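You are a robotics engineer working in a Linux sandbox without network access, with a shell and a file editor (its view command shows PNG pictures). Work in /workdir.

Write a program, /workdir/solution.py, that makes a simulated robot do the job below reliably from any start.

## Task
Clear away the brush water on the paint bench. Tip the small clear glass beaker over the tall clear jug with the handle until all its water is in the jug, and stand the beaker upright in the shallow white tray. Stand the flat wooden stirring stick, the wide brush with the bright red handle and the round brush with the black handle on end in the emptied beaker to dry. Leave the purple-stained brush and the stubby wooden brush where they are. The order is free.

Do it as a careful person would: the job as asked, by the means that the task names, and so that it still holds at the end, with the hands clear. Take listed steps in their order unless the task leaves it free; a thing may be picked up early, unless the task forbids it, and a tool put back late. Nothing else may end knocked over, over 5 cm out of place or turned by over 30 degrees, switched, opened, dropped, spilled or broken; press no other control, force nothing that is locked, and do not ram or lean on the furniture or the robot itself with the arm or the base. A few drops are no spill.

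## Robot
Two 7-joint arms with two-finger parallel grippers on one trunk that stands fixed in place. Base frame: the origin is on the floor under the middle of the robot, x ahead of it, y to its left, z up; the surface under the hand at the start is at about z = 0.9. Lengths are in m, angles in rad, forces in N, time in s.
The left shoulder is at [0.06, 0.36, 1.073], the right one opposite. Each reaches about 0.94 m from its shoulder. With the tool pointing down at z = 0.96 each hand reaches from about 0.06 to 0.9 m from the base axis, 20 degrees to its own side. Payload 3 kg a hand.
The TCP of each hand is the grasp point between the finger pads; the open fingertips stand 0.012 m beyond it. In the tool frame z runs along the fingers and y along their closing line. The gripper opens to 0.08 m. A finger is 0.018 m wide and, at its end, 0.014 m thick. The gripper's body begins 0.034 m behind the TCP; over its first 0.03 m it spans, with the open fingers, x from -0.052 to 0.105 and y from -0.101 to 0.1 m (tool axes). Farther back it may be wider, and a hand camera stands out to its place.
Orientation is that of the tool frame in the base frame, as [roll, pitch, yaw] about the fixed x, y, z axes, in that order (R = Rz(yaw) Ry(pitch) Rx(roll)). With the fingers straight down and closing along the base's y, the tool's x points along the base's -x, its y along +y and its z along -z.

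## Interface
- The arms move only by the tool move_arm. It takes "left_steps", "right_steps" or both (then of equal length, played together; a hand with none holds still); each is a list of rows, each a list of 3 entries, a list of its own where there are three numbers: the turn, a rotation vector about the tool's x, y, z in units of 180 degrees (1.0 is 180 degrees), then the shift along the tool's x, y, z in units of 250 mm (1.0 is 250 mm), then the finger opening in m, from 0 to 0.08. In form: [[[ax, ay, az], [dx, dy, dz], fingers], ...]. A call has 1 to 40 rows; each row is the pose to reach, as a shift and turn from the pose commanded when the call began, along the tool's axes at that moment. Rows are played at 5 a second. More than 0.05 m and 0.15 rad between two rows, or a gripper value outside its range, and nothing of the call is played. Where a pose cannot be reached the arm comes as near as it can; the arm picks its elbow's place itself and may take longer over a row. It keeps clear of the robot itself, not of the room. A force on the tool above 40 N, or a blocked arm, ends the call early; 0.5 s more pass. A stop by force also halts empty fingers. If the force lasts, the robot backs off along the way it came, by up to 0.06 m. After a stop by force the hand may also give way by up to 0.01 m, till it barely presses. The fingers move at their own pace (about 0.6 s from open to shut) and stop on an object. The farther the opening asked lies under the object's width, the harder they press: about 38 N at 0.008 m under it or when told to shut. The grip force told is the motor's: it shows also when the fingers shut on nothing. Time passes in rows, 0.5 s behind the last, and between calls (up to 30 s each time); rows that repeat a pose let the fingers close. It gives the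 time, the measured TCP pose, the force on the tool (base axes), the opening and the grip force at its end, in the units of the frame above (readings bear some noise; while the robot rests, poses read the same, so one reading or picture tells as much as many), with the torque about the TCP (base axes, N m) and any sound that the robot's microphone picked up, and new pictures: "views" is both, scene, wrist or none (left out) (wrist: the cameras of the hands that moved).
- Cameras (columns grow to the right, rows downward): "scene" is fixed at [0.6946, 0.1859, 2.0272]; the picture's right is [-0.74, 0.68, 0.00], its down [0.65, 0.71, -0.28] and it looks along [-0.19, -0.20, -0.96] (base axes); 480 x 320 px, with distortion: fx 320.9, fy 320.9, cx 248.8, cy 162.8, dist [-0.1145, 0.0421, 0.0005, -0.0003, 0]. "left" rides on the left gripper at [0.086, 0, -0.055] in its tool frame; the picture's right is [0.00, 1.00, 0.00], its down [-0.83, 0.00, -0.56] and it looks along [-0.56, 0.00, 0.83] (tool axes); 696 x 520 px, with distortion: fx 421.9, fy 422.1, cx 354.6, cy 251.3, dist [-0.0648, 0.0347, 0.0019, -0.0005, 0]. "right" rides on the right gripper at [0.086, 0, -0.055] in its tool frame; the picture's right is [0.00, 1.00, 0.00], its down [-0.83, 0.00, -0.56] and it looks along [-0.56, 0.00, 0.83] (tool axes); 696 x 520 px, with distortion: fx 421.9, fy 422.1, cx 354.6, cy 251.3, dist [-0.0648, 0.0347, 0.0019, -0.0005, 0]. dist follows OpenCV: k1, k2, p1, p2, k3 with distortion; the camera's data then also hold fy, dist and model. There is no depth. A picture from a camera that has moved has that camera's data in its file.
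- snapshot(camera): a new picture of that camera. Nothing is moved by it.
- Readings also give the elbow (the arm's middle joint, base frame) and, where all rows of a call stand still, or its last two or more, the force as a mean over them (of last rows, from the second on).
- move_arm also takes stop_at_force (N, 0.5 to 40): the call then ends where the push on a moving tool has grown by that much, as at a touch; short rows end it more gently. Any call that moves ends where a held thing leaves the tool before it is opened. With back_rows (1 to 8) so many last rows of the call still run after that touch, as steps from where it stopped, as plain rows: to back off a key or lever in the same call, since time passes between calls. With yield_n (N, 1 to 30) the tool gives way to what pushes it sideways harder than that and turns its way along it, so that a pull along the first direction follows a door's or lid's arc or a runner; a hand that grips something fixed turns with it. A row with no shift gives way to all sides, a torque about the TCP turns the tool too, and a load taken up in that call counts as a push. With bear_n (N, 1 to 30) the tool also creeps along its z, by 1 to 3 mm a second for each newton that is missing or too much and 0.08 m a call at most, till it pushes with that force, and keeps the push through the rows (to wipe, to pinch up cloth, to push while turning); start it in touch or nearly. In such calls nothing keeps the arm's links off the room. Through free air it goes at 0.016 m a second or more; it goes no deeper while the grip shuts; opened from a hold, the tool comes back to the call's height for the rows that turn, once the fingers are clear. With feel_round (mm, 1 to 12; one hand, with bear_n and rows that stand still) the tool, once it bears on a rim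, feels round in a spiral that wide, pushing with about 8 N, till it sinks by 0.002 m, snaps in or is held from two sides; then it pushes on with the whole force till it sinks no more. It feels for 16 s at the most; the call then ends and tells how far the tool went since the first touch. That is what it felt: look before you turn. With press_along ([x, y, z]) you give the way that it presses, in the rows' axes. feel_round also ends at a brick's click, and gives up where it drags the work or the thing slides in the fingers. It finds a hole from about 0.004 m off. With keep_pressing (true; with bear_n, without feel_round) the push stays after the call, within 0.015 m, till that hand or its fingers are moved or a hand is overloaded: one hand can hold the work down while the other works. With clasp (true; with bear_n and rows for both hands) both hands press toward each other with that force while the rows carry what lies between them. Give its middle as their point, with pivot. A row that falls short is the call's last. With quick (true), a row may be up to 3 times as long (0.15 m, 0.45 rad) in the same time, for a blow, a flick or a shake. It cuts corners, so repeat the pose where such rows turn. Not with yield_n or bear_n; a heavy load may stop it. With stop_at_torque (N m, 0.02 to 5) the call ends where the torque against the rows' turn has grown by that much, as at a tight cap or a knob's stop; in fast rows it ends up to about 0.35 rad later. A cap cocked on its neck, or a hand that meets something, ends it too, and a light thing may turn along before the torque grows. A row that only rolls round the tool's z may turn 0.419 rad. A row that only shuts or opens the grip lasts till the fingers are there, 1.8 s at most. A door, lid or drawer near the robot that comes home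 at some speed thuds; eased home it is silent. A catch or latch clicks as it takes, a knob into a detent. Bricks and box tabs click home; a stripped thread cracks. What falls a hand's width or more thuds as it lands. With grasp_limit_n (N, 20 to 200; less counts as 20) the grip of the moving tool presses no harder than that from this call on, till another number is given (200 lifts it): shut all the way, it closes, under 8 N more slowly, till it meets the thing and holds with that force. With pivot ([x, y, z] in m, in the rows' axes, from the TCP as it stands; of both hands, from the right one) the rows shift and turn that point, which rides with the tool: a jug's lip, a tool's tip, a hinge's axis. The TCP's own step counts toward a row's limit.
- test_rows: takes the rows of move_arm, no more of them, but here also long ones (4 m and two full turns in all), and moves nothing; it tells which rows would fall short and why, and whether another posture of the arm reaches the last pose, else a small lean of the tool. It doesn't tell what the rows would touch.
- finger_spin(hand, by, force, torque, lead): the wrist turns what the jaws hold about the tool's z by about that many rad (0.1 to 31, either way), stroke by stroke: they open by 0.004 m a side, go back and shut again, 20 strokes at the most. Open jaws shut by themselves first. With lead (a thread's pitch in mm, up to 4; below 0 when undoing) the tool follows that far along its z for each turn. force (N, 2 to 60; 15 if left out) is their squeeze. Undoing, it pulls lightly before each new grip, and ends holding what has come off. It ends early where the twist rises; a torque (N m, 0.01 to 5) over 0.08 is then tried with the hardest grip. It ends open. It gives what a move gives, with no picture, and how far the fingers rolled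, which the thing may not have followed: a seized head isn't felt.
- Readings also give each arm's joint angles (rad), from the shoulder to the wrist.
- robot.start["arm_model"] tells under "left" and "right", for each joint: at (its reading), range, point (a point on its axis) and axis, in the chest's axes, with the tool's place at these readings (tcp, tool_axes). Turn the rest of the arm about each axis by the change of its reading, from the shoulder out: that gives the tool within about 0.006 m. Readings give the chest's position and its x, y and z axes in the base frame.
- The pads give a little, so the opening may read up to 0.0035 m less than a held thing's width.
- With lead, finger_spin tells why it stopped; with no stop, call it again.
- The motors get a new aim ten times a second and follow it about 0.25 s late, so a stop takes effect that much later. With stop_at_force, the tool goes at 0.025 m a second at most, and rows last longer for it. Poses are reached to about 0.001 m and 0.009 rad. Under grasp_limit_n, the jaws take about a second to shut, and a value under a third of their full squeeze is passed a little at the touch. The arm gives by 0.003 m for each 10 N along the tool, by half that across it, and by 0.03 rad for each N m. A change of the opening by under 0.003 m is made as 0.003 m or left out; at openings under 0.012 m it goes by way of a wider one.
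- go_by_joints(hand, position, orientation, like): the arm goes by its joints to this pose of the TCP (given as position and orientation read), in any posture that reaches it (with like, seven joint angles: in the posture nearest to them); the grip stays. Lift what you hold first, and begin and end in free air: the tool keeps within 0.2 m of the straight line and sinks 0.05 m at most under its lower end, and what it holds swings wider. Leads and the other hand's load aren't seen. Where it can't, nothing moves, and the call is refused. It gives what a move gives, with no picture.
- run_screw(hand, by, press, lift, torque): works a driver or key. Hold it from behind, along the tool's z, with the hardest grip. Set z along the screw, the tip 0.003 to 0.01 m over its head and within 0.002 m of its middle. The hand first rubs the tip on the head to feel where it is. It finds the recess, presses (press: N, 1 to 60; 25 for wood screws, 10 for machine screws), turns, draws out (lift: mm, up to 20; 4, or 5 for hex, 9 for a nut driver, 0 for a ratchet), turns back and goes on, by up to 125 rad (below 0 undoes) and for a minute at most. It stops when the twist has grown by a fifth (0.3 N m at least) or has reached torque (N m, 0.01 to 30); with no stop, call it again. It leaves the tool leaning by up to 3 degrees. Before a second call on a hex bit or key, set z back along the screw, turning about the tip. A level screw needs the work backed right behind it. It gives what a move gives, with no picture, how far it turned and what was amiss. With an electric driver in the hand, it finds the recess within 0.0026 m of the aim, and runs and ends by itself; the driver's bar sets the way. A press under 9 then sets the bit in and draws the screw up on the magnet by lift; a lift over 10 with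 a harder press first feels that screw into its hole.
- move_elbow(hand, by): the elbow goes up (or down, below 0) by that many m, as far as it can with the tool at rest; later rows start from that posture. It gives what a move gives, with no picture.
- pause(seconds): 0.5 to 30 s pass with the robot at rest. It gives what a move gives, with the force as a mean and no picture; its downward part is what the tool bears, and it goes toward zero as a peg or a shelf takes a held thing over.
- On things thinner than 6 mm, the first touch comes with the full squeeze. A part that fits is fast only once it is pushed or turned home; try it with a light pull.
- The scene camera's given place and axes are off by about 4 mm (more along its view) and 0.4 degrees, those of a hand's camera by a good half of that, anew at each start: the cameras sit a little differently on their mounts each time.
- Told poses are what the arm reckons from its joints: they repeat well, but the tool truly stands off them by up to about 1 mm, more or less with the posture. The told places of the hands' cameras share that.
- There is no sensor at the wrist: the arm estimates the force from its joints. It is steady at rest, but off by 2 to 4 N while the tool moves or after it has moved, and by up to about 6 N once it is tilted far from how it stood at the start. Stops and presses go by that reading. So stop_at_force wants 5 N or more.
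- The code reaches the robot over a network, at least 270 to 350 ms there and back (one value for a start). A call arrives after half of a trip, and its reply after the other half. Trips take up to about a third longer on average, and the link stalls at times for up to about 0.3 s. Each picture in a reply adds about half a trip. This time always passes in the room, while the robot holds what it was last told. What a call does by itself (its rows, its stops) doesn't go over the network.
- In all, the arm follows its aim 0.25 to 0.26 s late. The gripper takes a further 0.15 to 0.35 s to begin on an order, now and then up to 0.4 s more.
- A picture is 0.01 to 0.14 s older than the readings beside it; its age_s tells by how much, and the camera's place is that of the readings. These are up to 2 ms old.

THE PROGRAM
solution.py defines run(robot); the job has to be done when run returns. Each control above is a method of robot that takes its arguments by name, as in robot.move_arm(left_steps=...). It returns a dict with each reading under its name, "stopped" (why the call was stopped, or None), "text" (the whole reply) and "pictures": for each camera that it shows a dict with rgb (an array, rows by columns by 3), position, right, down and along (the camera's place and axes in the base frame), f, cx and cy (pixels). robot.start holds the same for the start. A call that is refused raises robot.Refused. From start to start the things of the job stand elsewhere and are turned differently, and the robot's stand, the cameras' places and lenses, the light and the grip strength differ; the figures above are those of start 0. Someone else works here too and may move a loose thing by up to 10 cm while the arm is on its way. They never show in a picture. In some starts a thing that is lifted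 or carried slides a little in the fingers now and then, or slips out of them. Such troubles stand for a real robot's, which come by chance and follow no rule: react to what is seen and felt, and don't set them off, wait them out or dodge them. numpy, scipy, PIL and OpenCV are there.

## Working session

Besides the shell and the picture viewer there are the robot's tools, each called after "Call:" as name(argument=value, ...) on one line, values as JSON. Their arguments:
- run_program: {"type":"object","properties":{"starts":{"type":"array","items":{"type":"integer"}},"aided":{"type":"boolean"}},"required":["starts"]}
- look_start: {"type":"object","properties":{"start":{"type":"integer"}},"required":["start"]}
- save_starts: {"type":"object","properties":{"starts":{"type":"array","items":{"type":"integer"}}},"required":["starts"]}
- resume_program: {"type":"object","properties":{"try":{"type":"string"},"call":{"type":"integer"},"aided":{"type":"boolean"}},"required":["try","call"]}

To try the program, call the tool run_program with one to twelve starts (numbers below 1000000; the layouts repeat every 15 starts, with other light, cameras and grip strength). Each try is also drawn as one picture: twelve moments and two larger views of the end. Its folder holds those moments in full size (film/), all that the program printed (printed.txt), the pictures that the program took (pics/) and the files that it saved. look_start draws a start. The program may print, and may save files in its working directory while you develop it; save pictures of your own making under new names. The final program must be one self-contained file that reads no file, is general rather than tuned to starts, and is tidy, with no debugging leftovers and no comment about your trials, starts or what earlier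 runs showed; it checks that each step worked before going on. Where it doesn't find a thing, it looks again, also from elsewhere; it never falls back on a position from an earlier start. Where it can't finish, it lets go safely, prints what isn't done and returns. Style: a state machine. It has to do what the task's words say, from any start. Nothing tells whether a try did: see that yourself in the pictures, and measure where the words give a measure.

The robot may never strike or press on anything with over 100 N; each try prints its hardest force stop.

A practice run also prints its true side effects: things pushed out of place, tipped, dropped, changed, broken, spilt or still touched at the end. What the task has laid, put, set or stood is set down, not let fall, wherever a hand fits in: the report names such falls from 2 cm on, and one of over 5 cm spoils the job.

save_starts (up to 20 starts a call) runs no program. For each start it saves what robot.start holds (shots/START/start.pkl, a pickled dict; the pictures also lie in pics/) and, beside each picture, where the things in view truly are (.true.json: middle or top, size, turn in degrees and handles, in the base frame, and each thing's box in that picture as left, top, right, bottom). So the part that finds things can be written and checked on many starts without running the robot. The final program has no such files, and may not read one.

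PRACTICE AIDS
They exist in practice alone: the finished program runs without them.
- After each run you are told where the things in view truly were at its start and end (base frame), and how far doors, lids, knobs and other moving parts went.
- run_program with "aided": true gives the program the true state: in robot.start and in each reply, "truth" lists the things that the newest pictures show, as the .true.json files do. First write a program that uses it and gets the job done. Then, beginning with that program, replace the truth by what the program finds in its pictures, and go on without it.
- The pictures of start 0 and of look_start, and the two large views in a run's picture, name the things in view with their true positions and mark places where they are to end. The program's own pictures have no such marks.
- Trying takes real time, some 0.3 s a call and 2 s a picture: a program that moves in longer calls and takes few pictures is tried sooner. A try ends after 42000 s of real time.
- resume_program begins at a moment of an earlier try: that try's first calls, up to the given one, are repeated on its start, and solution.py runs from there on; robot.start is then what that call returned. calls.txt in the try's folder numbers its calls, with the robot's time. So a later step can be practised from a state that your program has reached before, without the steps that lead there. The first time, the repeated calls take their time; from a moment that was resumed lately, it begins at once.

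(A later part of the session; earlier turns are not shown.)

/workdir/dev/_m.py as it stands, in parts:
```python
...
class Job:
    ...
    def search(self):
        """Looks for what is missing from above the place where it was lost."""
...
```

```bash
cd /workdir/runs; cut -c1-215 012_start53/log.txt | sed -n 1,200p
```

```text
   0.0    0m SURVEY None
  30.2    1m   seek jug [0, 1, 2] 0.55 at 0.745,-0.130,0.970 err [0.8 1.  0. ] T yaw 93.0 tilt 0
  30.2    1m   seek tray [0, 1, 2] 1.31 at 0.557,0.180,0.904 err [-0.5  0.   1. ] T yaw 115.0 tilt None
  30.2    1m   seek beaker [0, 1, 2] 0.85 at 0.715,-0.325,0.945 tilt 0 err [1. 0. 0.] T yaw -9.0 tilt 0
  30.2    1m   seek stick [0, 1, 2] 0.70 at 0.522,-0.086,0.902 az 24 rise 0 err [2.  0.  0.5] T yaw 24.0 tilt 0
  30.2    1m   seek wide [0, 1, 2] 0.91 at 0.532,-0.140,0.907 az 180 rise 0 err [ 2.  -0.2  0. ] T yaw 180.0 tilt 0
  30.2    1m   seek round [0, 1, 2] 0.88 at 0.538,-0.199,0.907 az 179 rise 0 err [0.5 0.6 0. ] T yaw 180.0 tilt 0
  30.2    1m TAKE_BEAKER beaker
  47.1    2m   move right cost 4.6 az 15 grip [  2.  -37.1  73.8] dq 0.06
  47.1    2m   refit beaker [10] 0.83 at 0.715,-0.325,0.945 tilt 0 err [ 0.5 -0.5  0. ] T yaw -9.0 tilt 0
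  49.8    2m   refit beaker [11] 0.66 at 0.716,-0.325,0.945 tilt 0 err [1.5 0.  0. ] T yaw -9.0 tilt 0
  53.5    2m   feel right [ 0.5 -0.2  0.3] [0.2, -0.9, -0.6]
  55.6    3m   shut right 0.0046 39.9
  57.9    3m POUR beaker
  64.5    4m   move right cost 2.7 az -60 grip [  2.  -37.1  73.8] dq 0.03
  69.2    4m   watch left bearing 100 rise 22 dist 0.40
  69.2    4m   held beaker [12, 13] 0.23 at 0.717,-0.085,1.101 tilt 1 err [-0.   4.  -1.1] T yaw -90.0 tilt 1 change [3.2 1.1] | nominal  [-1.   5.3  0.9] 
  69.2    4m   refit jug [12, 13] 0.64 at 0.746,-0.126,0.970 err [1.3 4.5 0. ] T yaw 93.0 tilt 0
  73.8    4m   refit jug [14, 15] 0.51 at 0.746,-0.128,0.970 err [1.8 3.  0. ] T yaw 93.0 tilt 0
  88.7   14m   held beaker [16, 17] 0.28 at 0.724,-0.087,1.120 tilt 110 err [-1.5  8.1  0.5] T yaw 174.0 tilt 116 change [12.7  6. ] | nominal  [ 2.7 -0.5  1.8] 
  88.7   14m   refit jug [16, 17] 0.81 at 0.745,-0.126,0.970 err [0.8 4.5 0. ] T yaw 93.0 tilt 0
  98.0   14m PLACE_BEAKER beaker
 108.1   15m   move right cost 0.7 az -15 grip [  2.  -37.1  73.8] dq 0.01
 111.1   15m   watch left bearing 80 rise 47 dist 0.40
 111.1   15m   held beaker [18, 19] 0.38 at 0.563,0.179,0.995 tilt 0 err [1.8 1.7 1.9] T yaw -46.0 tilt 1 change [5.5 0. ] | nominal  [-3.4  3.2  1.4] 
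 111.1   15m   refit tray [18, 19] 1.04 at 0.557,0.181,0.904 err [-0.5  1.   1. ] T yaw 115.0 tilt None
 116.8   15m    STOP move_arm stopped in row 17 (right hand): the force on the tool changed by as much as was asked; the commanded pose now  [('right', 0.0046, [0.5483, 0.1447, 0.9784])]
 116.8   15m   feel right [-0.3  0.1  8.6] [0.7, -0.3, -1.1]
 121.4   16m    TRUTH moved beaker [561. 177. 993.] -> [560. 178. 949.] -46.0 0
 121.4   16m   refit beaker [20, 21] 0.86 at 0.561,0.178,0.949 tilt 0 err [0.8 0.  0. ] T yaw -46.0 tilt 0
 121.4   16m TAKE_ROD stick
 134.7   16m   move left cost 0.9 az 24 grip [146.    0.   10.5] dq 0.02
 134.7   16m   refit stick [22] 0.66 at 0.518,-0.089,0.902 az 24 rise 0 err [-2.1 -3.3  0.5] T yaw 24.0 tilt 0
 137.4   17m   near stick 23 True at 0.518,-0.089,0.902 az 24 rise 0 err [-2.1 -3.3  0.5] T yaw 24.0 tilt 0
 140.5   17m   feel left [-0.   0.1  0.4] [0.3, 0.0, 2.1]
 142.7   17m   shut left 0.0149 40.1
 145.0   17m STAND_ROD stick
 150.2   17m   move left cost 0.6 az 60 grip [146.    0.   10.5] dq 0.04
 155.9   18m   watch right bearing -60 rise 22 dist 0.40
 155.9   18m   held stick [24, 25] 0.90 at 0.596,0.239,1.090 az 60 rise 64 err [ 1.2  1.8 -0.3] T yaw 60.0 tilt 64 change [4.  0.3] | nominal  [-0.2 -0.6 -2.9] 
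 155.9   18m   refit beaker [24, 25] 0.89 at 0.561,0.179,0.949 tilt 0 err [0.8 0.5 0. ] T yaw -46.0 tilt 0
 165.5   18m    STOP move_arm stopped in row 37 (left hand): the force on the tool changed by as much as was asked; the commanded pose now l [('left', 0.0149, [0.578, 0.2082, 1.0411])]
 165.5   18m   feel left [-0.  -0.2  5.3] [1.5, 0.2, -0.9]
 170.6   19m INSPECT stick
 174.0   19m   watch left bearing 60 rise 47 dist 0.30
 174.0   19m   watch right bearing -56 rise 27 dist 0.40
 174.0   19m    TRUTH moved stick [ 595.  237. 1090.] -> [569. 195. 975.] 59.0 55
 174.0   19m   refit beaker [26, 27] 0.82 at 0.561,0.178,0.949 tilt 0 err [ 1.3 -0.5  0. ] T yaw -46.0 tilt 0
 174.0   19m   standing stick [26, 27] 0.83 at 0.571,0.194,0.975 az 59 rise 54 err [ 1.9 -1.2 -0.1] T yaw 59.0 tilt 55
 174.0   19m   refit tray [26, 27] 1.27 at 0.558,0.180,0.904 err [ 1.  -0.5  1. ] T yaw 115.0 tilt None
 174.0   19m TAKE_ROD wide
 182.6   19m   move right cost 3.8 az 180 grip [139.7   0.    8.7] dq 0.03
 182.6   19m   refit wide [28] 0.91 at 0.531,-0.139,0.907 az 180 rise 0 err [0.5 0.8 0. ] T yaw 180.0 tilt 0
 185.4   19m   near wide 29 True at 0.531,-0.139,0.907 az 180 rise 0 err [0.5 0.8 0. ] T yaw 180.0 tilt 0
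 188.6   19m   feel right [-0.1 -0.  -0.1] [0.5, 0.1, 0.3]
 190.5   20m   shut right 0.0185 39.9
 193.2   20m STAND_ROD wide
 204.9   20m   move right cost 2.1 az 45 grip [139.7   0.    8.7] dq 0.01
 210.8   21m   watch left bearing 120 rise 47 dist 0.30
 210.8   21m   held wide [30, 31] 0.61 at 0.607,0.199,1.108 az 45 rise 76 err [-1.5 -0.2 -2.3] T yaw 45.0 tilt 77 change [1.6 0. ] | nominal  [-1.   0.5 -1. ] 
 210.8   21m   refit beaker [30, 31] 0.73 at 0.559,0.178,0.949 tilt 0 err [-1.2  0.   0. ] T yaw -46.0 tilt 0
 214.7   21m    STOP move_arm stopped in row 8 (right hand): the force on the tool changed by as much as was asked; the commanded pose now l [('right', 0.0185, [0.6051, 0.1959, 1.1321])]
 216.3   21m    STOP move_arm stopped in row 3 (right hand): the force on the tool changed by as much as was asked; the commanded pose now l [('right', 0.0185, [0.6038, 0.1968, 1.1323])]
 216.3   21m   feel right [14.4 15.8 94.8] [-0.1, 0.0, 1.1]
 216.3   21m !!! TROUBLE the held thing met something on its way down
 216.3   21m RECOVER wide
 217.8   21m STAND_ROD wide
 222.2   21m   move right cost 2.1 az 75 grip [139.7   0.    8.7] dq 0.05
 225.0   22m   watch left bearing 100 rise 47 dist 0.30
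 225.0   22m   held wide [32, 33] 0.50 at 0.555,0.227,1.106 az 76 rise 77 err [-0.3 -0.7 -5. ] T yaw 76.0 tilt 77 change [3.5 0.3] | nominal  [ 0.3  0.8 -1.8] 
 225.0   22m   refit beaker [32, 33] 0.72 at 0.559,0.179,0.949 tilt 0 err [-0.7  0.5  0. ] T yaw -46.0 tilt 0
 228.7   22m    STOP move_arm stopped in row 8 (right hand): the force on the tool changed by as much as was asked; the commanded pose now l [('right', 0.0185, [0.5516, 0.2275, 1.1321])]
 230.3   22m    STOP move_arm stopped in row 3 (right hand): the force on the tool changed by as much as was asked; the commanded pose now l [('right', 0.0185, [0.5516, 0.2273, 1.1321])]
 230.3   22m   feel right [ 5.1 20.8 94.6] [0.7, 0.5, -0.8]
 230.3   22m !!! TROUBLE the held thing met something on its way down
 230.3   22m RECOVER wide
 231.8   22m STAND_ROD wide
 236.9   22m   move right cost 2.6 az 30 grip [139.7   0.    8.7] dq 0.04
 241.2   23m   watch left bearing 100 rise 34 dist 0.30
 241.2   23m   held wide [34, 35] 0.63 at 0.611,0.188,1.111 az 30 rise 77 err [0.6 1.2 1.4] T yaw 30.0 tilt 76 change [3.2 0.6] | nominal  [-0.7  0.4 -0.9] 
 241.2   23m   refit beaker [34, 35] 0.78 at 0.560,0.179,0.949 tilt 0 err [0.3 1.  0. ] T yaw -46.0 tilt 0
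 245.1   23m    STOP move_arm stopped in row 8 (right hand): the force on the tool changed by as much as was asked; the commanded pose now l [('right', 0.0185, [0.6071, 0.1862, 1.1318])]
 246.6   23m    STOP move_arm stopped in row 3 (right hand): the force on the tool changed by as much as was asked; the commanded pose now l [('right', 0.0185, [0.6076, 0.1872, 1.1316])]
 246.6   23m   feel right [18.6 11.2 94. ] [0.1, 0.4, -0.3]
 246.6   23m !!! TROUBLE the held thing met something on its way down
 246.6   23m RECOVER wide
 248.1   23m PUT_DOWN wide
 254.7   24m   move right cost 0.5 az 60 grip [139.7   0.    8.7] dq 0.01
 259.3   24m    STOP move_arm stopped in row 18 (right hand): the force on the tool changed by as much as was asked; the commanded pose now  [('right', 0.0185, [0.5905, -0.0387, 0.9154])]
 259.3   24m   feel right [0.7 0.3 7.7] [-0.7, 0.2, 2.6]
 263.9   25m TAKE_ROD wide
 271.5   25m   move right cost 2.9 az 60 grip [140.3   0.    9. ] dq 0.04
 271.5   25m    TRUTH moved wide [ 610.  187. 1110.] -> [569. -77. 907.] 60.0 0
 271.5   25m   refit wide [36] 0.91 at 0.570,-0.077,0.907 az 60 rise 0 err [0.8 0.2 0. ] T yaw 60.0 tilt 0
 274.1   25m   near wide 37 True at 0.570,-0.077,0.907 az 60 rise 0 err [0.8 0.2 0. ] T yaw 60.0 tilt 0
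 277.2   25m   feel right [-0.4  0.   0.1] [-1.2, 0.9, 0.8]
 279.3   25m   shut right 0.0185 39.5
 281.8   26m STAND_ROD wide
 288.2   26m   move right cost 2.0 az 45 grip [140.3   0.    9. ] dq 0.04
 288.2   26m   watch left bearing 100 rise 35 dist 0.29
 288.2   26m   held wide [38, 39] 0.70 at 0.607,0.202,1.110 az 44 rise 76 err [0.1 1.8 0.6] T yaw 44.0 tilt 76 change [1.8 0. ] | nominal  [-1.1  0.6 -0. ] 
 288.2   26m   refit beaker [38, 39] 0.77 at 0.559,0.179,0.949 tilt 0 err [0.3 2.  0. ] T yaw -47.0 tilt 0
 292.1   26m    STOP move_arm stopped in row 8 (right hand): the force on the tool changed by as much as was asked; the commanded pose now l [('right', 0.0185, [0.6035, 0.1989, 1.1335])]
 293.7   26m    STOP move_arm stopped in row 3 (right hand): the force on the tool changed by as much as was asked; the commanded pose now l [('right', 0.0185, [0.6031, 0.199, 1.1334])]
 293.7   26m   feel right [15.4 15.6 95.1] [1.1, 1.3, 0.2]
 293.7   26m !!! TROUBLE the held thing met something on its way down
 293.7   26m RECOVER wide
 295.1   26m STAND_ROD wide
 300.0   27m   move right cost 2.2 az 75 grip [140.3   0.    9. ] dq 0.03
 303.5   27m   watch left bearing 140 rise 34 dist 0.30
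 303.5   27m   held wide [40, 41] 0.61 at 0.556,0.232,1.110 az 75 rise 76 err [-0.2  1.5  1.2] T yaw 75.0 tilt 76 change [2.  0.3] | nominal  [-0.5  0.5 -0.1] 
 303.5   27m   refit beaker [40, 41] 0.78 at 0.558,0.179,0.949 tilt 0 err [-0.7  2.   0. ] T yaw -47.0 tilt 0
 307.5   27m    STOP move_arm stopped in row 8 (right hand): the force on the tool changed by as much as was asked; the commanded pose now l [('right', 0.0185, [0.5535, 0.226, 1.1331])]
 309.2   27m    STOP move_arm stopped in row 3 (right hand): the force on the tool changed by as much as was asked; the commanded pose now l [('right', 0.0185, [0.5536, 0.2268, 1.1334])]
 309.2   27m   feel right [ 5.8 21.  95.1] [0.2, -0.2, -0.4]
 309.2   27m !!! TROUBLE the held thing met something on its way down
 309.2   27m RECOVER wide
 310.8   28m STAND_ROD wide
 315.0   28m   move right cost 2.2 az 45 grip [140.3   0.    9. ] dq 0.03
 315.0   28m   watch left bearing 141 rise 31 dist 0.33
 315.0   28m   held wide [42, 43] 0.61 at 0.604,0.201,1.110 az 44 rise 76 err [-0.6  0.7 -0.4] T yaw 45.0 tilt 78 change [1.5 0.6] | nominal  [-0.8  0.1 -0.9] 
 315.0   28m   refit beaker [42, 43] 0.82 at 0.558,0.179,0.949 tilt 0 err [-0.2  2.   0. ] T yaw -46.0 tilt 0
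 318.9   28m    STOP move_arm stopped in row 8 (right hand): the force on the tool changed by as much as was asked; the commanded pose now l [('right', 0.0185, [0.6058, 0.1962, 1.1338])]
 320.6   28m    STOP move_arm stopped in row 4 (right hand): the force on the tool changed by as much as was asked; the commanded pose now l [('right', 0.0185, [0.6065, 0.1965, 1.1337])]
 320.6   28m   feel right [15.6 15.6 95.8] [0.2, 2.1, -0.9]
 320.6   28m !!! TROUBLE the held thing met something on its way down
 320.6   28m RECOVER wide
 322.0   28m PUT_DOWN wide
 328.0   29m   move right cost 0.6 az 60 grip [140.3   0.    9. ] dq 0.00
 332.7   29m    STOP move_arm stopped in row 19 (right hand): the force on the tool changed by as much as was asked; the commanded pose now  [('right', 0.0185, [0.5902, -0.0382, 0.9161])]
 332.7   29m   feel right [0.1 0.3 8.1] [1.8, -0.6, 2.1]
 337.3   29m TAKE_ROD wide
 344.9   29m   move right cost 3.2 az 60 grip [139.7   0.    8.7] dq 0.00
 344.9   29m    TRUTH moved wide [ 605.  200. 1110.] -> [568. -78. 907.] 60.0 0
 344.9   29m   refit wide [44] 0.91 at 0.569,-0.077,0.907 az 60 rise 0 err [1.5 0.8 0. ] T yaw 60.0 tilt 0
 347.5   29m   near wide 45 True at 0.569,-0.077,0.907 az 60 rise 0 err [1.5 0.8 0. ] T yaw 60.0 tilt 0
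 350.7   30m   feel right [ 0.  -0.6 -0.2] [0.1, 0.9, -0.3]
 353.0   30m   shut right 0.0185 40.3
 355.6   30m STAND_ROD wide
 360.9   30m   move right cost 2.9 az 90 grip [139.7   0.    8.7] dq 0.01
 360.9   30m   watch left bearing 138 rise 35 dist 0.30
 360.9   30m   held wide [46, 47] 0.66 at 0.540,0.227,1.109 az 88 rise 76 err [0.1 1.  0.3] T yaw 87.0 tilt 76 change [0.5 0. ] | nominal  [ 0.1  0.9 -0.2] 
 360.9   30m   refit beaker [46, 47] 0.79 at 0.558,0.179,0.949 tilt 0 err [-0.2  1.5  0. ] T yaw -47.0 tilt 0
 364.8   30m    STOP move_arm stopped in row 8 (right hand): the force on the tool changed by as much as was asked; the commanded pose now l [('right', 0.0185, [0.5404, 0.2223, 1.1329])]
 366.3   30m    STOP move_arm stopped in row 3 (right hand): the force on the tool changed by as much as was asked; the commanded pose now l [('right', 0.0185, [0.5409, 0.2243, 1.1329])]
 366.3   30m   feel right [ 0.1 22.4 95.3] [0.0, -0.2, 0.7]
 366.3   30m !!! TROUBLE the held thing met something on its way down
 366.3   30m RECOVER wide
 367.8   30m STAND_ROD wide
 379.4   31m   move right cost 4.1 az 60 grip [139.7   0.    8.7] dq 0.04
 382.1   31m   watch left bearing 100 rise 22 dist 0.40
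 382.1   31m   held wide [48, 49] 0.81 at 0.564,0.221,1.110 az 60 rise 76 err [1.2 1.5 1.1] T yaw 59.0 tilt 78 change [2.7 0.3] | nominal  [-0.1  0.6 -0.6] 
 382.1   31m   refit beaker [48, 49] 0.80 at 0.559,0.179,0.949 tilt 0 err [1.3 1.5 0. ] T yaw -47.0 tilt 0
 390.6   31m    STOP move_arm stopped in row 32 (right hand): the force on the tool changed by as much as was asked; the commanded pose now  [('right', 0.0185, [0.5479, 0.204, 1.0471])]
 390.6   31m   feel right [-0.3  0.8  9.8] [1.7, 0.6, 0.5]
 395.4   32m INSPECT wide
 398.3   32m   watch right bearing -160 rise 47 dist 0.30
 398.3   32m   watch left bearing 100 rise 25 dist 0.43
 398.3   32m    TRUTH moved stick [568. 194. 975.] -> [576. 187. 977.] 51.0 58
 398.3   32m    TRUTH moved wide [ 563.  219. 1109.] -> [566. 203. 997.] 50.0 65
 398.3   32m   refit beaker [50, 51] 0.79 at 0.559,0.178,0.949 tilt 0 err [1.3 0.5 0. ] T yaw -46.0 tilt 0
 398.3   32m   standing stick [50, 51] 0.56 at 0.578,0.188,0.977 az 48 rise 57 err [2.  1.4 0.1] T yaw 51.0 tilt 58
 398.3   32m   standing wide [50, 51] 0.48 at 0.567,0.203,0.997 az 47 rise 65 err [ 0.7 -0.3 -0.1] T yaw 50.0 tilt 65
 398.3   32m   refit tray [50, 51] 1.17 at 0.556,0.181,0.904 err [-0.7  0.5  1. ] T yaw 115.0 tilt None
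 398.3   32m TAKE_ROD round
 416.2   32m   move left cost 5.9 az 179 grip [164.6   0.    7.1] dq 0.01
 416.2   32m   refit round [52] 0.85 at 0.544,-0.200,0.907 az 180 rise 0 err [7.3 0.4 0. ] T yaw 180.0 tilt 0
 419.8   33m   near round 53 True at 0.544,-0.200,0.907 az 180 rise 0 err [7.3 0.4 0. ] T yaw 180.0 tilt 0
 422.8   33m   feel left [ 0.  -0.1  0.9] [-0.5, -0.8, 4.0]
 425.0   33m   shut left 0.0135 39.5
 427.5   33m STAND_ROD round
 435.5   33m   move left cost 4.4 az 60 grip [164.6   0.    7.1] dq 0.05
 440.9   33m   watch right bearing -60 rise 34 dist 0.40
 440.9   33m   held round [54, 55] 0.60 at 0.569,0.212,1.118 az 60 rise 76 err [ 0.   0.9 -5.5] T yaw 59.0 tilt 76 change [1.7 0.6] | nominal  [-1.1 -1.  -6.5] 
 440.9   33m   refit beaker [54, 55] 0.69 at 0.558,0.178,0.949 tilt 0 err [0.3 1.  0. ] T yaw -46.0 tilt 0
 450.1   34m    STOP move_arm stopped in row 34 (left hand): the force on the tool changed by as much as was asked; the commanded pose now l [('left', 0.0135, [0.5568, 0.1931, 1.0648])]
 450.1   34m   feel left [-0.1 -0.6  3.4] [0.8, -0.2, 2.7]
 455.3   34m FINISH round
 463.3   34m END ['the round black brush is not seen to stand in the beaker'] real 2054s
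```

```bash
cd /workdir/runs; cat > /workdir/dev/t29.py <<'E'
import re,glob,numpy as np
np.set_printoptions(precision=1,suppress=True)
L={'stick':.16,'wide':.191,'round':.21}
for f in sorted(glob.glob('/workdir/runs/01[0-2]_*/log.txt')):
    st=None
    for l in open(f):
        if 'STAND_ROD' in l: st={}; 
        elif re.search(r'm [A-Z_]+ ',l) and 'STOP' not in l and 'TRUTH' not in l: st=None
        if st is None: continue
        m=re.search(r'held (\w+) .* at ([-\d.]+),([-\d.]+),([-\d.]+) az (-?\d+) rise (-?\d+) err \[([^\]]*)\]',l)
        if m: st['n']=m[1]; st['mid']=np.array([float(m[i]) for i in (2,3,4)])-np.array(m[7].split(),float)/1000; st['az']=np.radians(float(m[5])); st['rise']=np.radians(float(m[6]))
        m=re.search(r'refit beaker .* at ([-\d.]+),([-\d.]+),([-\d.]+) tilt \d+ err \[([^\]]*)\]',l)
        if m: st['b']=np.array([float(m[i]) for i in (1,2,3)])-np.array(m[4].split(),float)/1000
        m=re.search(r'feel \w+ \[([^\]]*)\]',l)
        if m and 'mid' in st:
            e=np.array(m[1].split(),float); a=st['az']; r=st['rise']; d=np.array([np.cos(r)*np.cos(a),np.cos(r)*np.sin(a),np.sin(r)])
            tip=st['mid']-d*L[st['n']]/2; rim=tip-d*(tip[2]-.994)/d[2]-st['b']
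            print(f[14:25],f"{st['n']:6s} rise {np.degrees(r):.0f} az {np.degrees(a):4.0f} ahead {1000*(rim[0]*np.cos(a)+rim[1]*np.sin(a)):5.1f} aside {1000*(rim[1]*np.cos(a)-rim[0]*np.sin(a)):5.1f} r {1000*np.hypot(*rim[:2]):5.1f} left {e[2]:5.1f}",'FAIL' if e[2]>38 else '')
E
python3 /workdir/dev/t29.py
```

```text
011_start31 stick  rise 62 az   76 ahead  16.4 aside  -1.3 r  16.4 left   3.9 
011_start31 wide   rise 76 az   60 ahead  20.8 aside -14.6 r  25.4 left   0.1 
011_start35 stick  rise 65 az   60 ahead  25.0 aside   1.0 r  25.1 left   7.0 
011_start35 wide   rise 75 az   75 ahead  18.0 aside  17.4 r  25.0 left  11.9 
011_start36 wide   rise 65 az   60 ahead  23.8 aside  -0.4 r  23.8 left   8.3 
011_start40 stick  rise 64 az   60 ahead  22.0 aside  -1.1 r  22.0 left   8.0 
011_start40 wide   rise 75 az   61 ahead   7.6 aside -17.5 r  19.1 left   8.9 
011_start40 round  rise 76 az   60 ahead  -0.5 aside -10.2 r  10.2 left  13.4 
011_start44 stick  rise 63 az   30 ahead  21.1 aside  -1.6 r  21.2 left   6.5 
011_start44 wide   rise 75 az   32 ahead   6.1 aside -18.9 r  19.9 left  11.0 
011_start44 round  rise 75 az  -43 ahead  16.6 aside -19.2 r  25.4 left  16.0 
012_start47 stick  rise 66 az   75 ahead  26.2 aside  -0.4 r  26.2 left   6.3 
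012_start47 wide   rise 77 az   60 ahead  22.8 aside -17.3 r  28.6 left  96.3 FAIL
012_start47 wide   rise 77 az   77 ahead  13.9 aside -21.7 r  25.8 left  10.6 
012_start47 round  rise 75 az  103 ahead  14.9 aside  18.8 r  24.0 left  89.4 FAIL
012_start47 round  rise 77 az   91 ahead  29.0 aside  21.7 r  36.2 left  89.6 FAIL
012_start47 round  rise 75 az   88 ahead   5.4 aside  -1.8 r   5.7 left  13.1 
012_start48 stick  rise 64 az   60 ahead  22.1 aside  -3.0 r  22.3 left   5.4 
012_start48 wide   rise 76 az   60 ahead   8.7 aside -15.4 r  17.7 left  11.1 
012_start48 round  rise 76 az   60 ahead   2.4 aside  -9.7 r  10.0 left   5.3 
012_start49 stick  rise 65 az   60 ahead  22.1 aside   0.8 r  22.1 left   7.7 
012_start49 wide   rise 77 az   77 ahead  21.8 aside  14.3 r  26.1 left   9.1 
012_start49 round  rise 75 az   32 ahead  17.9 aside -19.8 r  26.7 left  98.5 FAIL
012_start49 round  rise 70 az  -30 ahead  13.2 aside -16.0 r  20.8 left  13.3 
012_start51 stick  rise 64 az   60 ahead  20.1 aside  -2.0 r  20.2 left   8.5 
012_start51 wide   rise 76 az   45 ahead  19.1 aside -16.1 r  25.0 left  99.2 FAIL
012_start51 wide   rise 77 az   77 ahead  20.9 aside  15.5 r  26.0 left  98.8 FAIL
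012_start51 wide   rise 77 az   61 ahead  11.2 aside -17.9 r  21.1 left  12.6 
012_start51 round  rise 77 az   62 ahead   4.4 aside -11.0 r  11.9 left  10.4 
012_start52 stick  rise 65 az   59 ahead  23.0 aside   1.0 r  23.0 left   6.0 
012_start52 wide   rise 76 az   74 ahead  18.2 aside  17.5 r  25.3 left  96.6 FAIL
012_start52 wide   rise 76 az   45 ahead  19.8 aside -19.2 r  27.5 left  96.6 FAIL
012_start52 wide   rise 76 az   59 ahead   9.9 aside  16.7 r  19.4 left  13.3 
012_start52 round  rise 80 az   59 ahead  12.9 aside   8.6 r  15.5 left  11.1 
012_start53 stick  rise 64 az   60 ahead  21.2 aside  -0.6 r  21.2 left   5.3 
012_start53 wide   rise 76 az   45 ahead  20.1 aside -19.2 r  27.8 left  94.8 FAIL
012_start53 wide   rise 77 az   76 ahead  19.7 aside  16.2 r  25.5 left  94.6 FAIL
012_start53 wide   rise 77 az   30 ahead  21.6 aside -17.7 r  28.0 left  94.0 FAIL
012_start53 wide   rise 76 az   44 ahead  22.0 aside -16.8 r  27.7 left  95.1 FAIL
012_start53 wide   rise 76 az   75 ahead  22.4 aside  16.3 r  27.7 left  95.1 FAIL
012_start53 wide   rise 76 az   44 ahead  20.5 aside -15.5 r  25.7 left  95.8 FAIL
012_start53 wide   rise 76 az   88 ahead  19.2 aside  20.0 r  27.7 left  95.3 FAIL
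012_start53 wide   rise 76 az   60 ahead  10.3 aside  16.6 r  19.5 left   9.8 
012_start53 round  rise 76 az   60 ahead   2.9 aside   7.3 r   7.8 left   3.4 
012_start54 stick  rise 65 az   61 ahead  24.0 aside   0.3 r  24.0 left   6.2 
012_start54 wide   rise 76 az   61 ahead   8.4 aside  15.7 r  17.8 left   9.1 
012_start54 round  rise 76 az  106 ahead   7.2 aside  19.9 r  21.2 left   9.4 
012_start56 stick  rise 68 az   60 ahead  35.3 aside   2.7 r  35.4 left   7.5 
012_start56 wide   rise 76 az   60 ahead   5.6 aside  13.5 r  14.7 left  13.4 
012_start56 round  rise 79 az   61 ahead  10.2 aside  11.4 r  15.3 left  12.5 
012_start57 stick  rise 64 az   60 ahead  22.4 aside  -1.3 r  22.5 left   6.7 
012_start57 wide   rise 83 az   45 ahead  39.4 aside -15.4 r  42.3 left  96.8 FAIL
012_start57 wide   rise 70 az   61 ahead  19.5 aside -22.3 r  29.7 left  98.1 FAIL
012_start57 wide   rise 76 az   76 ahead  11.7 aside -19.9 r  23.1 left  10.6 
012_start57 round  rise 78 az   60 ahead   7.0 aside  -9.9 r  12.1 left  12.9 
012_start58 stick  rise 64 az   60 ahead  22.7 aside   0.3 r  22.7 left   4.8 
012_start58 wide   rise 76 az   60 ahead   9.3 aside -15.0 r  17.6 left  11.5 
012_start58 round  rise 76 az   59 ahead   0.2 aside  10.6 r  10.6 left  14.1 
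```

```bash
cd /workdir/runs; for s in 47 57; do echo == $s; grep -v "STOP move_arm stopped" 012_start$s/log.txt | cut -c1-190 | sed -n '8,200p'; done
```

```text
== 47
  27.4    1m TAKE_BEAKER beaker
  44.7    2m   move right cost 7.4 az 30 grip [ 2.  37.7 80.9] dq 0.02
  44.7    2m   refit beaker [10] 0.73 at 0.781,-0.214,0.945 tilt 0 err [ 2. -1.  0.] T yaw 100.0 tilt 0
  47.1    2m   refit beaker [11] 0.33 at 0.779,-0.211,0.945 tilt 0 err [-0.5  1.5  0. ] T yaw 100.0 tilt 0
  47.1    2m !!! TROUBLE the beaker is not under the hand
  47.1    2m RECOVER beaker
  49.8    2m SEARCH beaker
  60.4    2m   seek beaker [12, 13, 14] 0.81 at 0.776,-0.217,0.945 tilt 0 err [-3.5 -4.   0. ] T yaw 100.0 tilt 0
  60.4    2m TAKE_BEAKER beaker
  67.8    3m   move right cost 7.4 az 30 grip [ 2.  37.7 80.9] dq 0.04
  67.8    3m   refit beaker [15] 0.74 at 0.782,-0.213,0.945 tilt 0 err [ 2.5 -0.5  0. ] T yaw 100.0 tilt 0
  70.2    3m   refit beaker [16] 0.45 at 0.782,-0.213,0.945 tilt 0 err [2.5 0.  0. ] T yaw 100.0 tilt 0
  73.7    3m   feel right [-0.1  0.7  0.3] [1.4, 1.0, 1.3]
  75.8    4m   shut right 0.005 28.9
  78.1    4m POUR beaker
  87.2    5m   move right cost 3.2 az 120 grip [ 2.  37.7 80.9] dq 0.03
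  92.6    5m   watch left bearing 80 rise 34 dist 0.40
  92.6    5m   held beaker [17, 18] 0.23 at 0.733,-0.008,1.098 tilt 9 err [ 1.4  2.4 -3.8] T yaw -161.0 tilt 1 change [13.7  8.9] | nominal  [ 4.1 -3.   1. ] 
  92.6    5m   refit jug [17, 18] 0.62 at 0.707,0.036,0.970 err [-1.2  2.4  0. ] T yaw 59.0 tilt 0
  96.7    5m   refit jug [19, 20] 0.63 at 0.707,0.036,0.970 err [-1.2  2.4  0. ] T yaw 59.0 tilt 0
 111.3   15m   held beaker [21, 22] 0.44 at 0.725,0.003,1.118 tilt 111 err [0.8 2.4 0.5] T yaw -146.0 tilt 115 change [6.7 4.6] | nominal  [0.4 3.3 3.5] 
 111.3   15m   refit jug [21, 22] 0.77 at 0.708,0.036,0.970 err [-0.2  2.4  0. ] T yaw 59.0 tilt 0
 120.3   16m PLACE_BEAKER beaker
 132.2   17m   move right cost 2.3 az 120 grip [ 2.  37.7 80.9] dq 0.01
 135.0   17m   watch left bearing 100 rise 47 dist 0.30
 135.0   17m   held beaker [23, 24] 0.47 at 0.561,0.306,0.996 tilt 2 err [1.8 0.5 0.7] T yaw -160.0 tilt 1 change [5.6 1.4] | nominal  [ 4.  -3.4  1.2] 
 135.0   17m   refit tray [23, 24] 1.10 at 0.572,0.332,0.904 err [0.3 0.5 1. ] T yaw -112.0 tilt None
 140.5   18m   feel right [-0.5  0.4  8.7] [-1.3, 2.1, 2.8]
 145.0   18m    TRUTH moved beaker [559. 306. 995.] -> [557. 307. 949.] -160.0 0
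 145.0   18m   refit beaker [25, 26] 0.82 at 0.558,0.308,0.949 tilt 0 err [0.9 0.9 0. ] T yaw -160.0 tilt 0
 145.0   18m TAKE_ROD stick
 150.1   18m !!! TROUBLE go_by_joints was refused: it found no way there; nothing moved
 150.1   18m RECOVER stick
 150.1   18m TAKE_ROD stick
 159.3   18m   move left cost 1.2 az 162 grip [146.    0.   10.5] dq 0.03
 159.3   19m   refit stick [27] 0.63 at 0.522,0.060,0.902 az 162 rise 0 err [ 3.  -1.4  0.5] T yaw -18.0 tilt 0
 162.0   19m   near stick 28 True at 0.522,0.060,0.902 az 162 rise 0 err [ 3.  -1.4  0.5] T yaw -18.0 tilt 0
 165.0   19m   feel left [-0.2 -0.5  0.3] [1.1, -0.2, 3.4]
 167.3   19m   shut left 0.0149 29.2
 169.7   19m STAND_ROD stick
 177.0   19m   move left cost 0.7 az 75 grip [146.    0.   10.5] dq 0.01
 181.5   20m   watch right bearing -60 rise 22 dist 0.40
 181.5   20m   held stick [29, 30] 0.86 at 0.575,0.377,1.089 az 75 rise 66 err [ 0.1  3.  -2. ] T yaw -105.0 tilt 64 change [5.2 1.7] | nominal  [-0.7  0.  -2.6] 
 181.5   20m   refit beaker [29, 30] 0.90 at 0.558,0.312,0.949 tilt 0 err [1.4 4.9 0. ] T yaw -160.0 tilt 0
 190.7   20m   feel left [-0.  -1.1  6.3] [1.6, 0.3, 4.2]
 195.4   20m INSPECT stick
 198.9   21m   watch left bearing 60 rise 47 dist 0.30
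 198.9   21m   watch right bearing -57 rise 28 dist 0.40
 198.9   21m    TRUTH moved stick [ 575.  374. 1091.] -> [562. 325. 975.] -104.0 55
 198.9   21m   refit beaker [31, 32] 0.83 at 0.558,0.308,0.949 tilt 0 err [0.9 1.4 0. ] T yaw -160.0 tilt 0
 198.9   21m   standing stick [31, 32] 0.79 at 0.563,0.330,0.977 az 76 rise 56 err [0.5 5.2 1.5] T yaw -104.0 tilt 55
 198.9   21m   refit tray [31, 32] 1.26 at 0.572,0.333,0.904 err [0.3 1.5 1. ] T yaw -112.0 tilt None
 198.9   21m TAKE_ROD wide
 206.6   21m   move right cost 2.5 az 151 grip [139.7   0.    8.7] dq 0.01
 206.6   21m   refit wide [33] 0.91 at 0.533,-0.048,0.907 az 152 rise 0 err [0.8 3.4 0. ] T yaw 151.0 tilt 0
 209.2   21m   near wide 34 True at 0.533,-0.048,0.907 az 152 rise 0 err [0.8 3.4 0. ] T yaw 151.0 tilt 0
 213.1   21m   feel right [0.8 0.5 1.2] [-0.1, 0.5, -0.1]
 215.1   21m   shut right 0.0185 28.9
 217.6   22m STAND_ROD wide
 227.5   23m   move right cost 2.0 az 60 grip [139.7   0.    8.7] dq 0.04
 230.8   23m   watch left bearing 140 rise 34 dist 0.30
 230.8   23m   held wide [35, 36] 0.66 at 0.597,0.343,1.109 az 60 rise 77 err [0.3 2.4 0.5] T yaw 59.0 tilt 77 change [3.4 0.6] | nominal  [-0.3  0.   1. ] 
 230.8   23m   refit beaker [35, 36] 0.78 at 0.560,0.307,0.949 tilt 0 err [2.9 0.4 0. ] T yaw -160.0 tilt 0
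 236.2   23m   feel right [10.9 19.1 96.3] [-1.6, 1.5, 0.8]
 236.2   23m !!! TROUBLE the held thing met something on its way down
 236.2   23m RECOVER wide
 237.7   23m STAND_ROD wide
 242.1   24m   move right cost 2.2 az 75 grip [139.7   0.    8.7] dq 0.01
 244.9   24m   watch left bearing 140 rise 34 dist 0.30
 244.9   24m   held wide [37, 38] 0.58 at 0.588,0.343,1.107 az 77 rise 77 err [ 1.2  2.5 -1.3] T yaw 76.0 tilt 77 change [4.6 0.6] | nominal  [-0.5 -0.   0.8] 
 244.9   24m   refit beaker [37, 38] 0.76 at 0.558,0.309,0.949 tilt 0 err [1.4 2.9 0. ] T yaw -160.0 tilt 0
 253.1   25m   feel right [-0.7 -0.2 10.6] [0.0, 1.7, 2.4]
 257.8   25m INSPECT wide
 260.5   25m   watch right bearing -140 rise 47 dist 0.30
 260.5   25m   watch left bearing 135 rise 40 dist 0.32
 260.5   25m    TRUTH moved wide [ 587.  341. 1108.] -> [ 580.  321. 1001.] 71.0 73
 260.5   25m   refit beaker [39, 40] 0.69 at 0.558,0.306,0.949 tilt 0 err [0.7 0.1 0. ] T yaw -160.0 tilt 0
 260.5   25m   standing stick [39, 40] 0.63 at 0.560,0.329,0.976 az 80 rise 56 err [1.9 3.1 0.4] T yaw -101.0 tilt 56
 260.5   25m   standing wide [39, 40] 0.53 at 0.581,0.323,1.001 az 76 rise 71 err [ 1.5  1.6 -0.5] T yaw 71.0 tilt 73
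 260.5   25m   refit tray [39, 40] 1.22 at 0.570,0.330,0.904 err [-2.2 -1.5  1. ] T yaw -112.0 tilt None
 260.5   25m TAKE_ROD round
 281.2   26m   move left cost 5.7 az -176 grip [164.6   0.    7.1] dq 0.01
 281.2   26m   refit round [41] 0.86 at 0.540,-0.239,0.907 az -176 rise 0 err [ 6.9 -0.1  0. ] T yaw -176.0 tilt 0
 283.8   26m   near round 42 True at 0.540,-0.239,0.907 az -176 rise 0 err [ 6.9 -0.1  0. ] T yaw -176.0 tilt 0
 286.9   26m   feel left [-0.4 -0.1 -0.4] [0.8, 1.0, 2.7]
 289.0   26m   shut left 0.0139 29.1
 291.6   26m STAND_ROD round
 302.8   27m   move left cost 4.2 az 105 grip [164.6   0.    7.1] dq 0.12
 309.6   28m   watch right bearing -40 rise 34 dist 0.40
 309.6   28m   held round [43, 44] 0.67 at 0.528,0.348,1.117 az 103 rise 75 err [ 0.7 -2.6 -7. ] T yaw 104.0 tilt 77 change [2.7 0.9] | nominal  [ 0.6 -1.5 -6.1] 
 309.6   28m   refit beaker [43, 44] 0.72 at 0.551,0.313,0.949 tilt 0 err [-5.8  6.6  0. ] T yaw -160.0 tilt 0
 315.1   28m   feel left [-5.5 19.5 89.4] [0.8, 1.0, 7.0]
 315.1   28m !!! TROUBLE the held thing met something on its way down
 315.1   28m RECOVER round
 316.6   28m STAND_ROD round
 321.3   28m   move left cost 5.0 az 90 grip [164.6   0.    7.1] dq 0.01
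 321.3   28m   watch right bearing -41 rise 33 dist 0.41
 321.3   28m   held round [45, 46] 0.60 at 0.533,0.361,1.118 az 91 rise 77 err [-1.1 -4.1 -6.3] T yaw 89.0 tilt 79 change [2.1 0.6] | nominal  [ 0.6 -1.6 -6. ] 
 321.3   28m   refit beaker [45, 46] 0.68 at 0.551,0.313,0.949 tilt 0 err [-5.8  6.6  0. ] T yaw -160.0 tilt 0
 326.9   29m   feel left [ 1.  20.1 89.6] [1.5, 0.5, 3.8]
 326.9   29m !!! TROUBLE the held thing met something on its way down
 326.9   29m RECOVER round
 328.4   29m STAND_ROD round
 332.7   29m   move left cost 4.9 az 90 grip [164.6   0.    7.1] dq 0.02
 332.7   29m   watch right bearing -42 rise 35 dist 0.39
 332.7   29m   held round [47, 48] 0.40 at 0.559,0.345,1.126 az 88 rise 75 err [-1.  -0.9  2.4] T yaw 88.0 tilt 78 change [9.9 0.3] | nominal  [ 0.2 -1.4 -7.3] 
 332.7   29m   refit beaker [47, 48] 0.68 at 0.551,0.312,0.949 tilt 0 err [-5.8  6.1  0. ] T yaw -160.0 tilt 0
 340.7   29m   feel left [ 0.4  1.  13.1] [2.1, 0.8, 3.5]
 345.5   30m INSPECT round
 350.3   30m   watch left bearing 60 rise 47 dist 0.30
 350.3   30m   watch right bearing -39 rise 39 dist 0.41
 350.3   30m    TRUTH moved stick [557. 325. 976.] -> [562. 338. 981.] -102.0 64
 350.3   30m    TRUTH moved wide [ 580.  321. 1001.] -> [ 583.  330. 1001.] 74.0 73
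 350.3   30m    TRUTH moved round [ 560.  346. 1124.] -> [ 550.  340. 1005.] 99.0 68
 350.3   30m   refit beaker [49, 50] 0.75 at 0.555,0.317,0.949 tilt 0 err [-5.8  6.1  0. ] T yaw -160.0 tilt 0
 350.3   30m   standing stick [49, 50] 0.77 at 0.548,0.350,0.986 az 46 rise 73 err [-13.8  12.2   5.3] T yaw -102.0 tilt 64
 350.3   30m   standing wide [49, 50] 0.54 at 0.577,0.334,1.000 az 71 rise 71 err [-5.5  3.7 -0.9] T yaw 74.0 tilt 73
 350.3   30m   standing round [49, 50] 0.52 at 0.545,0.348,1.005 az 84 rise 65 err [-4.7  8.   0.3] T yaw 99.0 tilt 68
 350.3   30m   refit tray [49, 50] 1.11 at 0.569,0.333,0.904 err [-3.   1.8  1. ] T yaw -112.0 tilt None
 350.3   30m FINISH None
 361.6   30m END [] real 1806s
== 57
  25.6    1m TAKE_BEAKER beaker
  45.5    2m   move left cost 4.4 az -60 grip [ 2.  37.7 80.9] dq 0.02
  45.5    2m   refit beaker [10] 0.73 at 0.519,-0.287,0.945 tilt 0 err [ 0.5 -3.   0. ] T yaw -99.0 tilt 0
  47.9    2m   refit beaker [11] 0.54 at 0.517,-0.284,0.945 tilt 0 err [-1.  0.  0.] T yaw -99.0 tilt 0
  51.4    2m   feel left [-0.4  0.6  0.5] [0.0, -0.5, 0.0]
  53.5    3m   shut left 0.0051 30.5
  56.5    4m POUR beaker
  66.2    4m   move left cost 1.5 az 30 grip [ 2.  37.7 80.9] dq 0.05
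  70.5    4m   watch right bearing -80 rise 34 dist 0.30
  70.5    5m   held beaker [12, 13] 0.30 at 0.564,-0.080,1.101 tilt 5 err [ 0.4 -1.1 -1.6] T yaw 0.0 tilt 1 change [7.3 4.9] | nominal  [-2.5 -2.7 -0. ] 
  70.5    5m   refit jug [12, 13] 0.64 at 0.607,-0.053,0.970 err [0.9 0.  0. ] T yaw 4.0 tilt 0
  74.9    5m   refit jug [14, 15] 0.77 at 0.607,-0.053,0.970 err [0.4 0.  0. ] T yaw 4.0 tilt 0
  89.4   14m   held beaker [16, 17] 0.31 at 0.580,-0.068,1.121 tilt 120 err [4.3 1.7 1.4] T yaw -102.0 tilt 121 change [7.3 4. ] | nominal  [-0.1 -1.3  1.4] 
  89.4   14m   refit jug [16, 17] 0.73 at 0.607,-0.052,0.970 err [0.9 1.  0. ] T yaw 4.0 tilt 0
  98.3   14m PLACE_BEAKER beaker
 105.1   14m   move left cost 1.0 az 15 grip [ 1.9 37.5 77.9] dq 0.04
 107.2   15m   watch right bearing -80 rise 47 dist 0.40
 107.2   15m   held beaker [18, 19] 0.67 at 0.562,0.151,0.992 tilt 0 err [-2.1 -0.1  1.5] T yaw -15.0 tilt 1 change [2.1 0. ] | nominal  [-3.6 -0.3  3. ] 
 107.2   15m   refit tray [18, 19] 1.03 at 0.560,0.151,0.904 err [-0.5 -1.2  1. ] T yaw -4.0 tilt None
 112.2   15m   feel left [ 0.2 -0.8 11.4] [0.9, -3.5, -0.4]
 116.7   15m    TRUTH moved beaker [564. 151. 991.] -> [563. 151. 949.] -15.0 0
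 116.7   15m   refit beaker [20, 21] 0.84 at 0.563,0.152,0.949 tilt 0 err [0.3 1.  0. ] T yaw -15.0 tilt 0
 116.7   15m TAKE_ROD stick
 121.7   16m   move left cost 4.2 az 178 grip [146.    0.   10.5] dq 0.05
 121.7   16m   refit stick [22] 0.78 at 0.522,0.037,0.902 az 178 rise 0 err [ 2.  -2.   0.5] T yaw 178.0 tilt 0
 124.3   16m   near stick 23 True at 0.522,0.037,0.902 az 178 rise 0 err [ 2.  -2.   0.5] T yaw 178.0 tilt 0
 127.2   16m   feel left [-0.2  0.4  0.4] [0.5, -2.6, 0.0]
 129.4   16m   shut left 0.0148 31.0
 131.7   16m STAND_ROD stick
 141.8   17m   move left cost 0.7 az 60 grip [146.    0.   10.5] dq 0.02
 141.8   17m   watch right bearing -85 rise 38 dist 0.38
 141.8   17m   held stick [24, 25] 0.03 at 0.604,0.221,1.073 az 60 rise 78 err [  5.7  11.3 -15.9] T yaw 60.0 tilt 64 change [37.1 14.3] | nominal  [-0.4  0.9 -1.8] 
 146.0   17m   watch right bearing -60 rise 22 dist 0.40
 146.0   17m   held stick [26, 27] 0.89 at 0.598,0.211,1.089 az 60 rise 64 err [-0.1  1.2  0.3] T yaw 60.0 tilt 64 change [2.1 0.3] | nominal  [-0.4  0.7 -1.6] 
 146.0   17m   refit beaker [26, 27] 0.89 at 0.560,0.156,0.949 tilt 0 err [-2.7  5.   0. ] T yaw -15.0 tilt 0
 155.4   18m   feel left [-0.1 -0.   6.7] [0.5, -1.6, -3.4]
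 160.4   18m INSPECT stick
 163.7   18m   watch left bearing 60 rise 47 dist 0.30
 163.7   18m   watch right bearing -55 rise 27 dist 0.40
 163.7   18m    TRUTH moved stick [ 598.  210. 1089.] -> [569. 165. 975.] 60.0 55
 163.7   18m   refit beaker [28, 29] 0.82 at 0.558,0.149,0.949 tilt 0 err [-1.5  1.   0. ] T yaw -15.0 tilt 0
 163.7   18m   standing stick [28, 29] 0.85 at 0.567,0.168,0.975 az 62 rise 55 err [-2.4  3.2  0.4] T yaw 60.0 tilt 55
 163.7   18m   refit tray [28, 29] 1.21 at 0.558,0.153,0.904 err [-2.   0.8  1. ] T yaw -4.0 tilt None
 163.7   18m TAKE_ROD wide
 176.2   19m   move right cost 2.7 az -107 grip [139.7   0.    8.7] dq 0.03
 176.2   19m   refit wide [30] 0.92 at 0.498,-0.107,0.907 az -106 rise 0 err [-0.8 -1.2  0. ] T yaw -107.0 tilt 0
 178.8   19m   near wide 31 True at 0.498,-0.107,0.907 az -106 rise 0 err [-0.8 -1.2  0. ] T yaw -107.0 tilt 0
 181.9   19m   feel right [0.1 0.7 0.3] [1.9, 1.4, -1.9]
 183.9   19m   shut right 0.0183 31.2
 186.3   19m STAND_ROD wide
 197.4   20m   move right cost 1.8 az 45 grip [139.7   0.    8.7] dq 0.04
 200.7   20m   watch left bearing 100 rise 34 dist 0.30
 200.7   20m   held wide [32, 33] 0.59 at 0.609,0.174,1.105 az 45 rise 83 err [ 1.2 -0.5  1.2] T yaw 46.0 tilt 83 change [18.9  7.2] | nominal  [-3.4 -5.   4.4] 
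 200.7   20m   refit beaker [32, 33] 0.76 at 0.562,0.145,0.949 tilt 0 err [ 2.5 -3.   0. ] T yaw -15.0 tilt 0
 206.5   20m   feel right [15.3 15.7 96.8] [1.2, 1.5, -1.3]
 206.5   20m !!! TROUBLE the held thing met something on its way down
 206.5   20m RECOVER wide
 207.9   21m STAND_ROD wide
 212.7   21m   move right cost 1.9 az 60 grip [142.9   0.    9.8] dq 0.02
 216.2   21m   watch left bearing 140 rise 34 dist 0.30
 216.2   21m   held wide [34, 35] 0.63 at 0.608,0.189,1.105 az 61 rise 70 err [0.  0.1 0.5] T yaw 62.0 tilt 71 change [1.1 0.3] | nominal  [0.2 0.2 1.6] 
 216.2   21m   refit beaker [34, 35] 0.81 at 0.562,0.148,0.949 tilt 0 err [2.5 0.5 0. ] T yaw -15.0 tilt 0
 221.2   22m   feel right [16.4 28.2 98.1] [2.4, -0.6, -0.9]
 221.2   22m !!! TROUBLE the held thing met something on its way down
 221.2   22m RECOVER wide
 222.9   22m STAND_ROD wide
 227.2   22m   move right cost 2.0 az 75 grip [142.9   0.    9.8] dq 0.05
 227.2   22m   watch left bearing 138 rise 34 dist 0.30
 227.2   22m   held wide [36, 37] 0.64 at 0.589,0.182,1.107 az 76 rise 76 err [ 0.5  0.6 -0.3] T yaw 76.0 tilt 76 change [1.6 0. ] | nominal  [0.5 0.5 1.3] 
 227.2   22m   refit beaker [36, 37] 0.79 at 0.562,0.147,0.949 tilt 0 err [ 2.5 -0.5  0. ] T yaw -16.0 tilt 0
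 235.1   23m   feel right [-0.1  0.1 10.6] [2.2, 0.6, 0.0]
 239.8   23m INSPECT wide
 242.9   23m   watch right bearing -120 rise 47 dist 0.30
 242.9   23m   watch left bearing 133 rise 40 dist 0.32
 242.9   23m    TRUTH moved wide [ 589.  181. 1107.] -> [583. 161. 998.] 70.0 66
 242.9   23m   refit beaker [38, 39] 0.81 at 0.564,0.142,0.949 tilt 0 err [ 0.5 -1.   0. ] T yaw -17.0 tilt 0
 242.9   23m   standing stick [38, 39] 0.70 at 0.565,0.163,0.977 az 69 rise 56 err [-0.2  0.   0.6] T yaw 67.0 tilt 57
 242.9   23m   standing wide [38, 39] 0.53 at 0.583,0.161,0.998 az 70 rise 67 err [ 0.1  0.2 -0. ] T yaw 70.0 tilt 66
 242.9   23m   refit tray [38, 39] 1.18 at 0.559,0.151,0.904 err [-1. -1.  1.] T yaw -4.0 tilt None
 242.9   23m TAKE_ROD round
 250.0   23m   move right cost 5.8 az 180 grip [164.6   0.    7.1] dq 0.03
 250.0   24m   refit round [40] 0.86 at 0.538,-0.361,0.907 az 180 rise 0 err [ 1.  -1.5  0. ] T yaw 180.0 tilt 0
 252.4   24m    TRUTH moved round [ 537. -360.  907.] -> [ 623. -310.  907.] -180.0 0
 252.4   24m   near round 41 False at 0.538,-0.361,0.907 az 180 rise 0 err [-85.  -51.5   0. ] T yaw -180.0 tilt 0
 252.4   24m !!! TROUBLE the round is not under the hand
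 252.4   24m RECOVER round
 255.2   24m SEARCH round
 265.9   24m   seek round [42, 43, 44] 0.88 at 0.620,-0.310,0.907 az -180 rise 0 err [-3.5 -0.3  0. ] T yaw -180.0 tilt 0
 265.9   24m TAKE_ROD round
 276.8   25m   move right cost 4.4 az -180 grip [165.7   0.    8.7] dq 0.03
 276.8   25m   refit round [45] 0.88 at 0.620,-0.308,0.907 az -180 rise 0 err [-3.   1.6  0. ] T yaw -180.0 tilt 0
 279.4   25m   near round 46 True at 0.620,-0.308,0.907 az -180 rise 0 err [-3.   1.6  0. ] T yaw -180.0 tilt 0
 282.3   25m   feel right [0.9 0.  0. ] [0.3, 1.9, 0.7]
 284.4   25m   shut right 0.0137 31.0
 287.1   25m STAND_ROD round
 296.1   26m   move right cost 3.3 az 60 grip [165.7   0.    8.7] dq 0.01
 296.1   26m   watch left bearing 136 rise 34 dist 0.30
 296.1   26m   held round [47, 48] 0.67 at 0.590,0.167,1.117 az 60 rise 78 err [1.6 0.2 2.3] T yaw 60.0 tilt 78 change [6.6 2.3] | nominal  [ 0.5 -1.9  3. ] 
 296.1   26m   refit beaker [47, 48] 0.77 at 0.566,0.143,0.949 tilt 0 err [ 2.5 -0.5  0. ] T yaw -17.0 tilt 0
 304.0   27m   feel right [-0.   0.8 12.9] [2.1, 1.9, -2.1]
 308.7   27m INSPECT round
 311.7   27m   watch right bearing -120 rise 47 dist 0.30
 311.7   27m   watch left bearing 133 rise 39 dist 0.32
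 311.7   27m    TRUTH moved round [ 588.  167. 1115.] -> [ 580.  153. 1010.] 59.0 71
 311.7   27m   refit beaker [49, 50] 0.75 at 0.566,0.143,0.949 tilt 0 err [ 1.5 -1.   0. ] T yaw -14.0 tilt 0
 311.7   27m   standing stick [49, 50] 0.70 at 0.563,0.166,0.979 az 71 rise 59 err [0.6 1.3 0.9] T yaw 69.0 tilt 60
 311.7   27m   standing wide [49, 50] 0.23 at 0.582,0.166,0.999 az 94 rise 69 err [ 0.3 -0.8 -1.9] T yaw 78.0 tilt 71
 311.7   27m   standing round [49, 50] 0.60 at 0.581,0.154,1.009 az 61 rise 71 err [ 1.3  0.6 -0.6] T yaw 59.0 tilt 71
 311.7   27m   refit tray [49, 50] 1.16 at 0.559,0.151,0.904 err [-0.8 -1.2  1. ] T yaw -4.0 tilt None
 311.7   27m FINISH None
 319.5   27m END [] real 1635s
```

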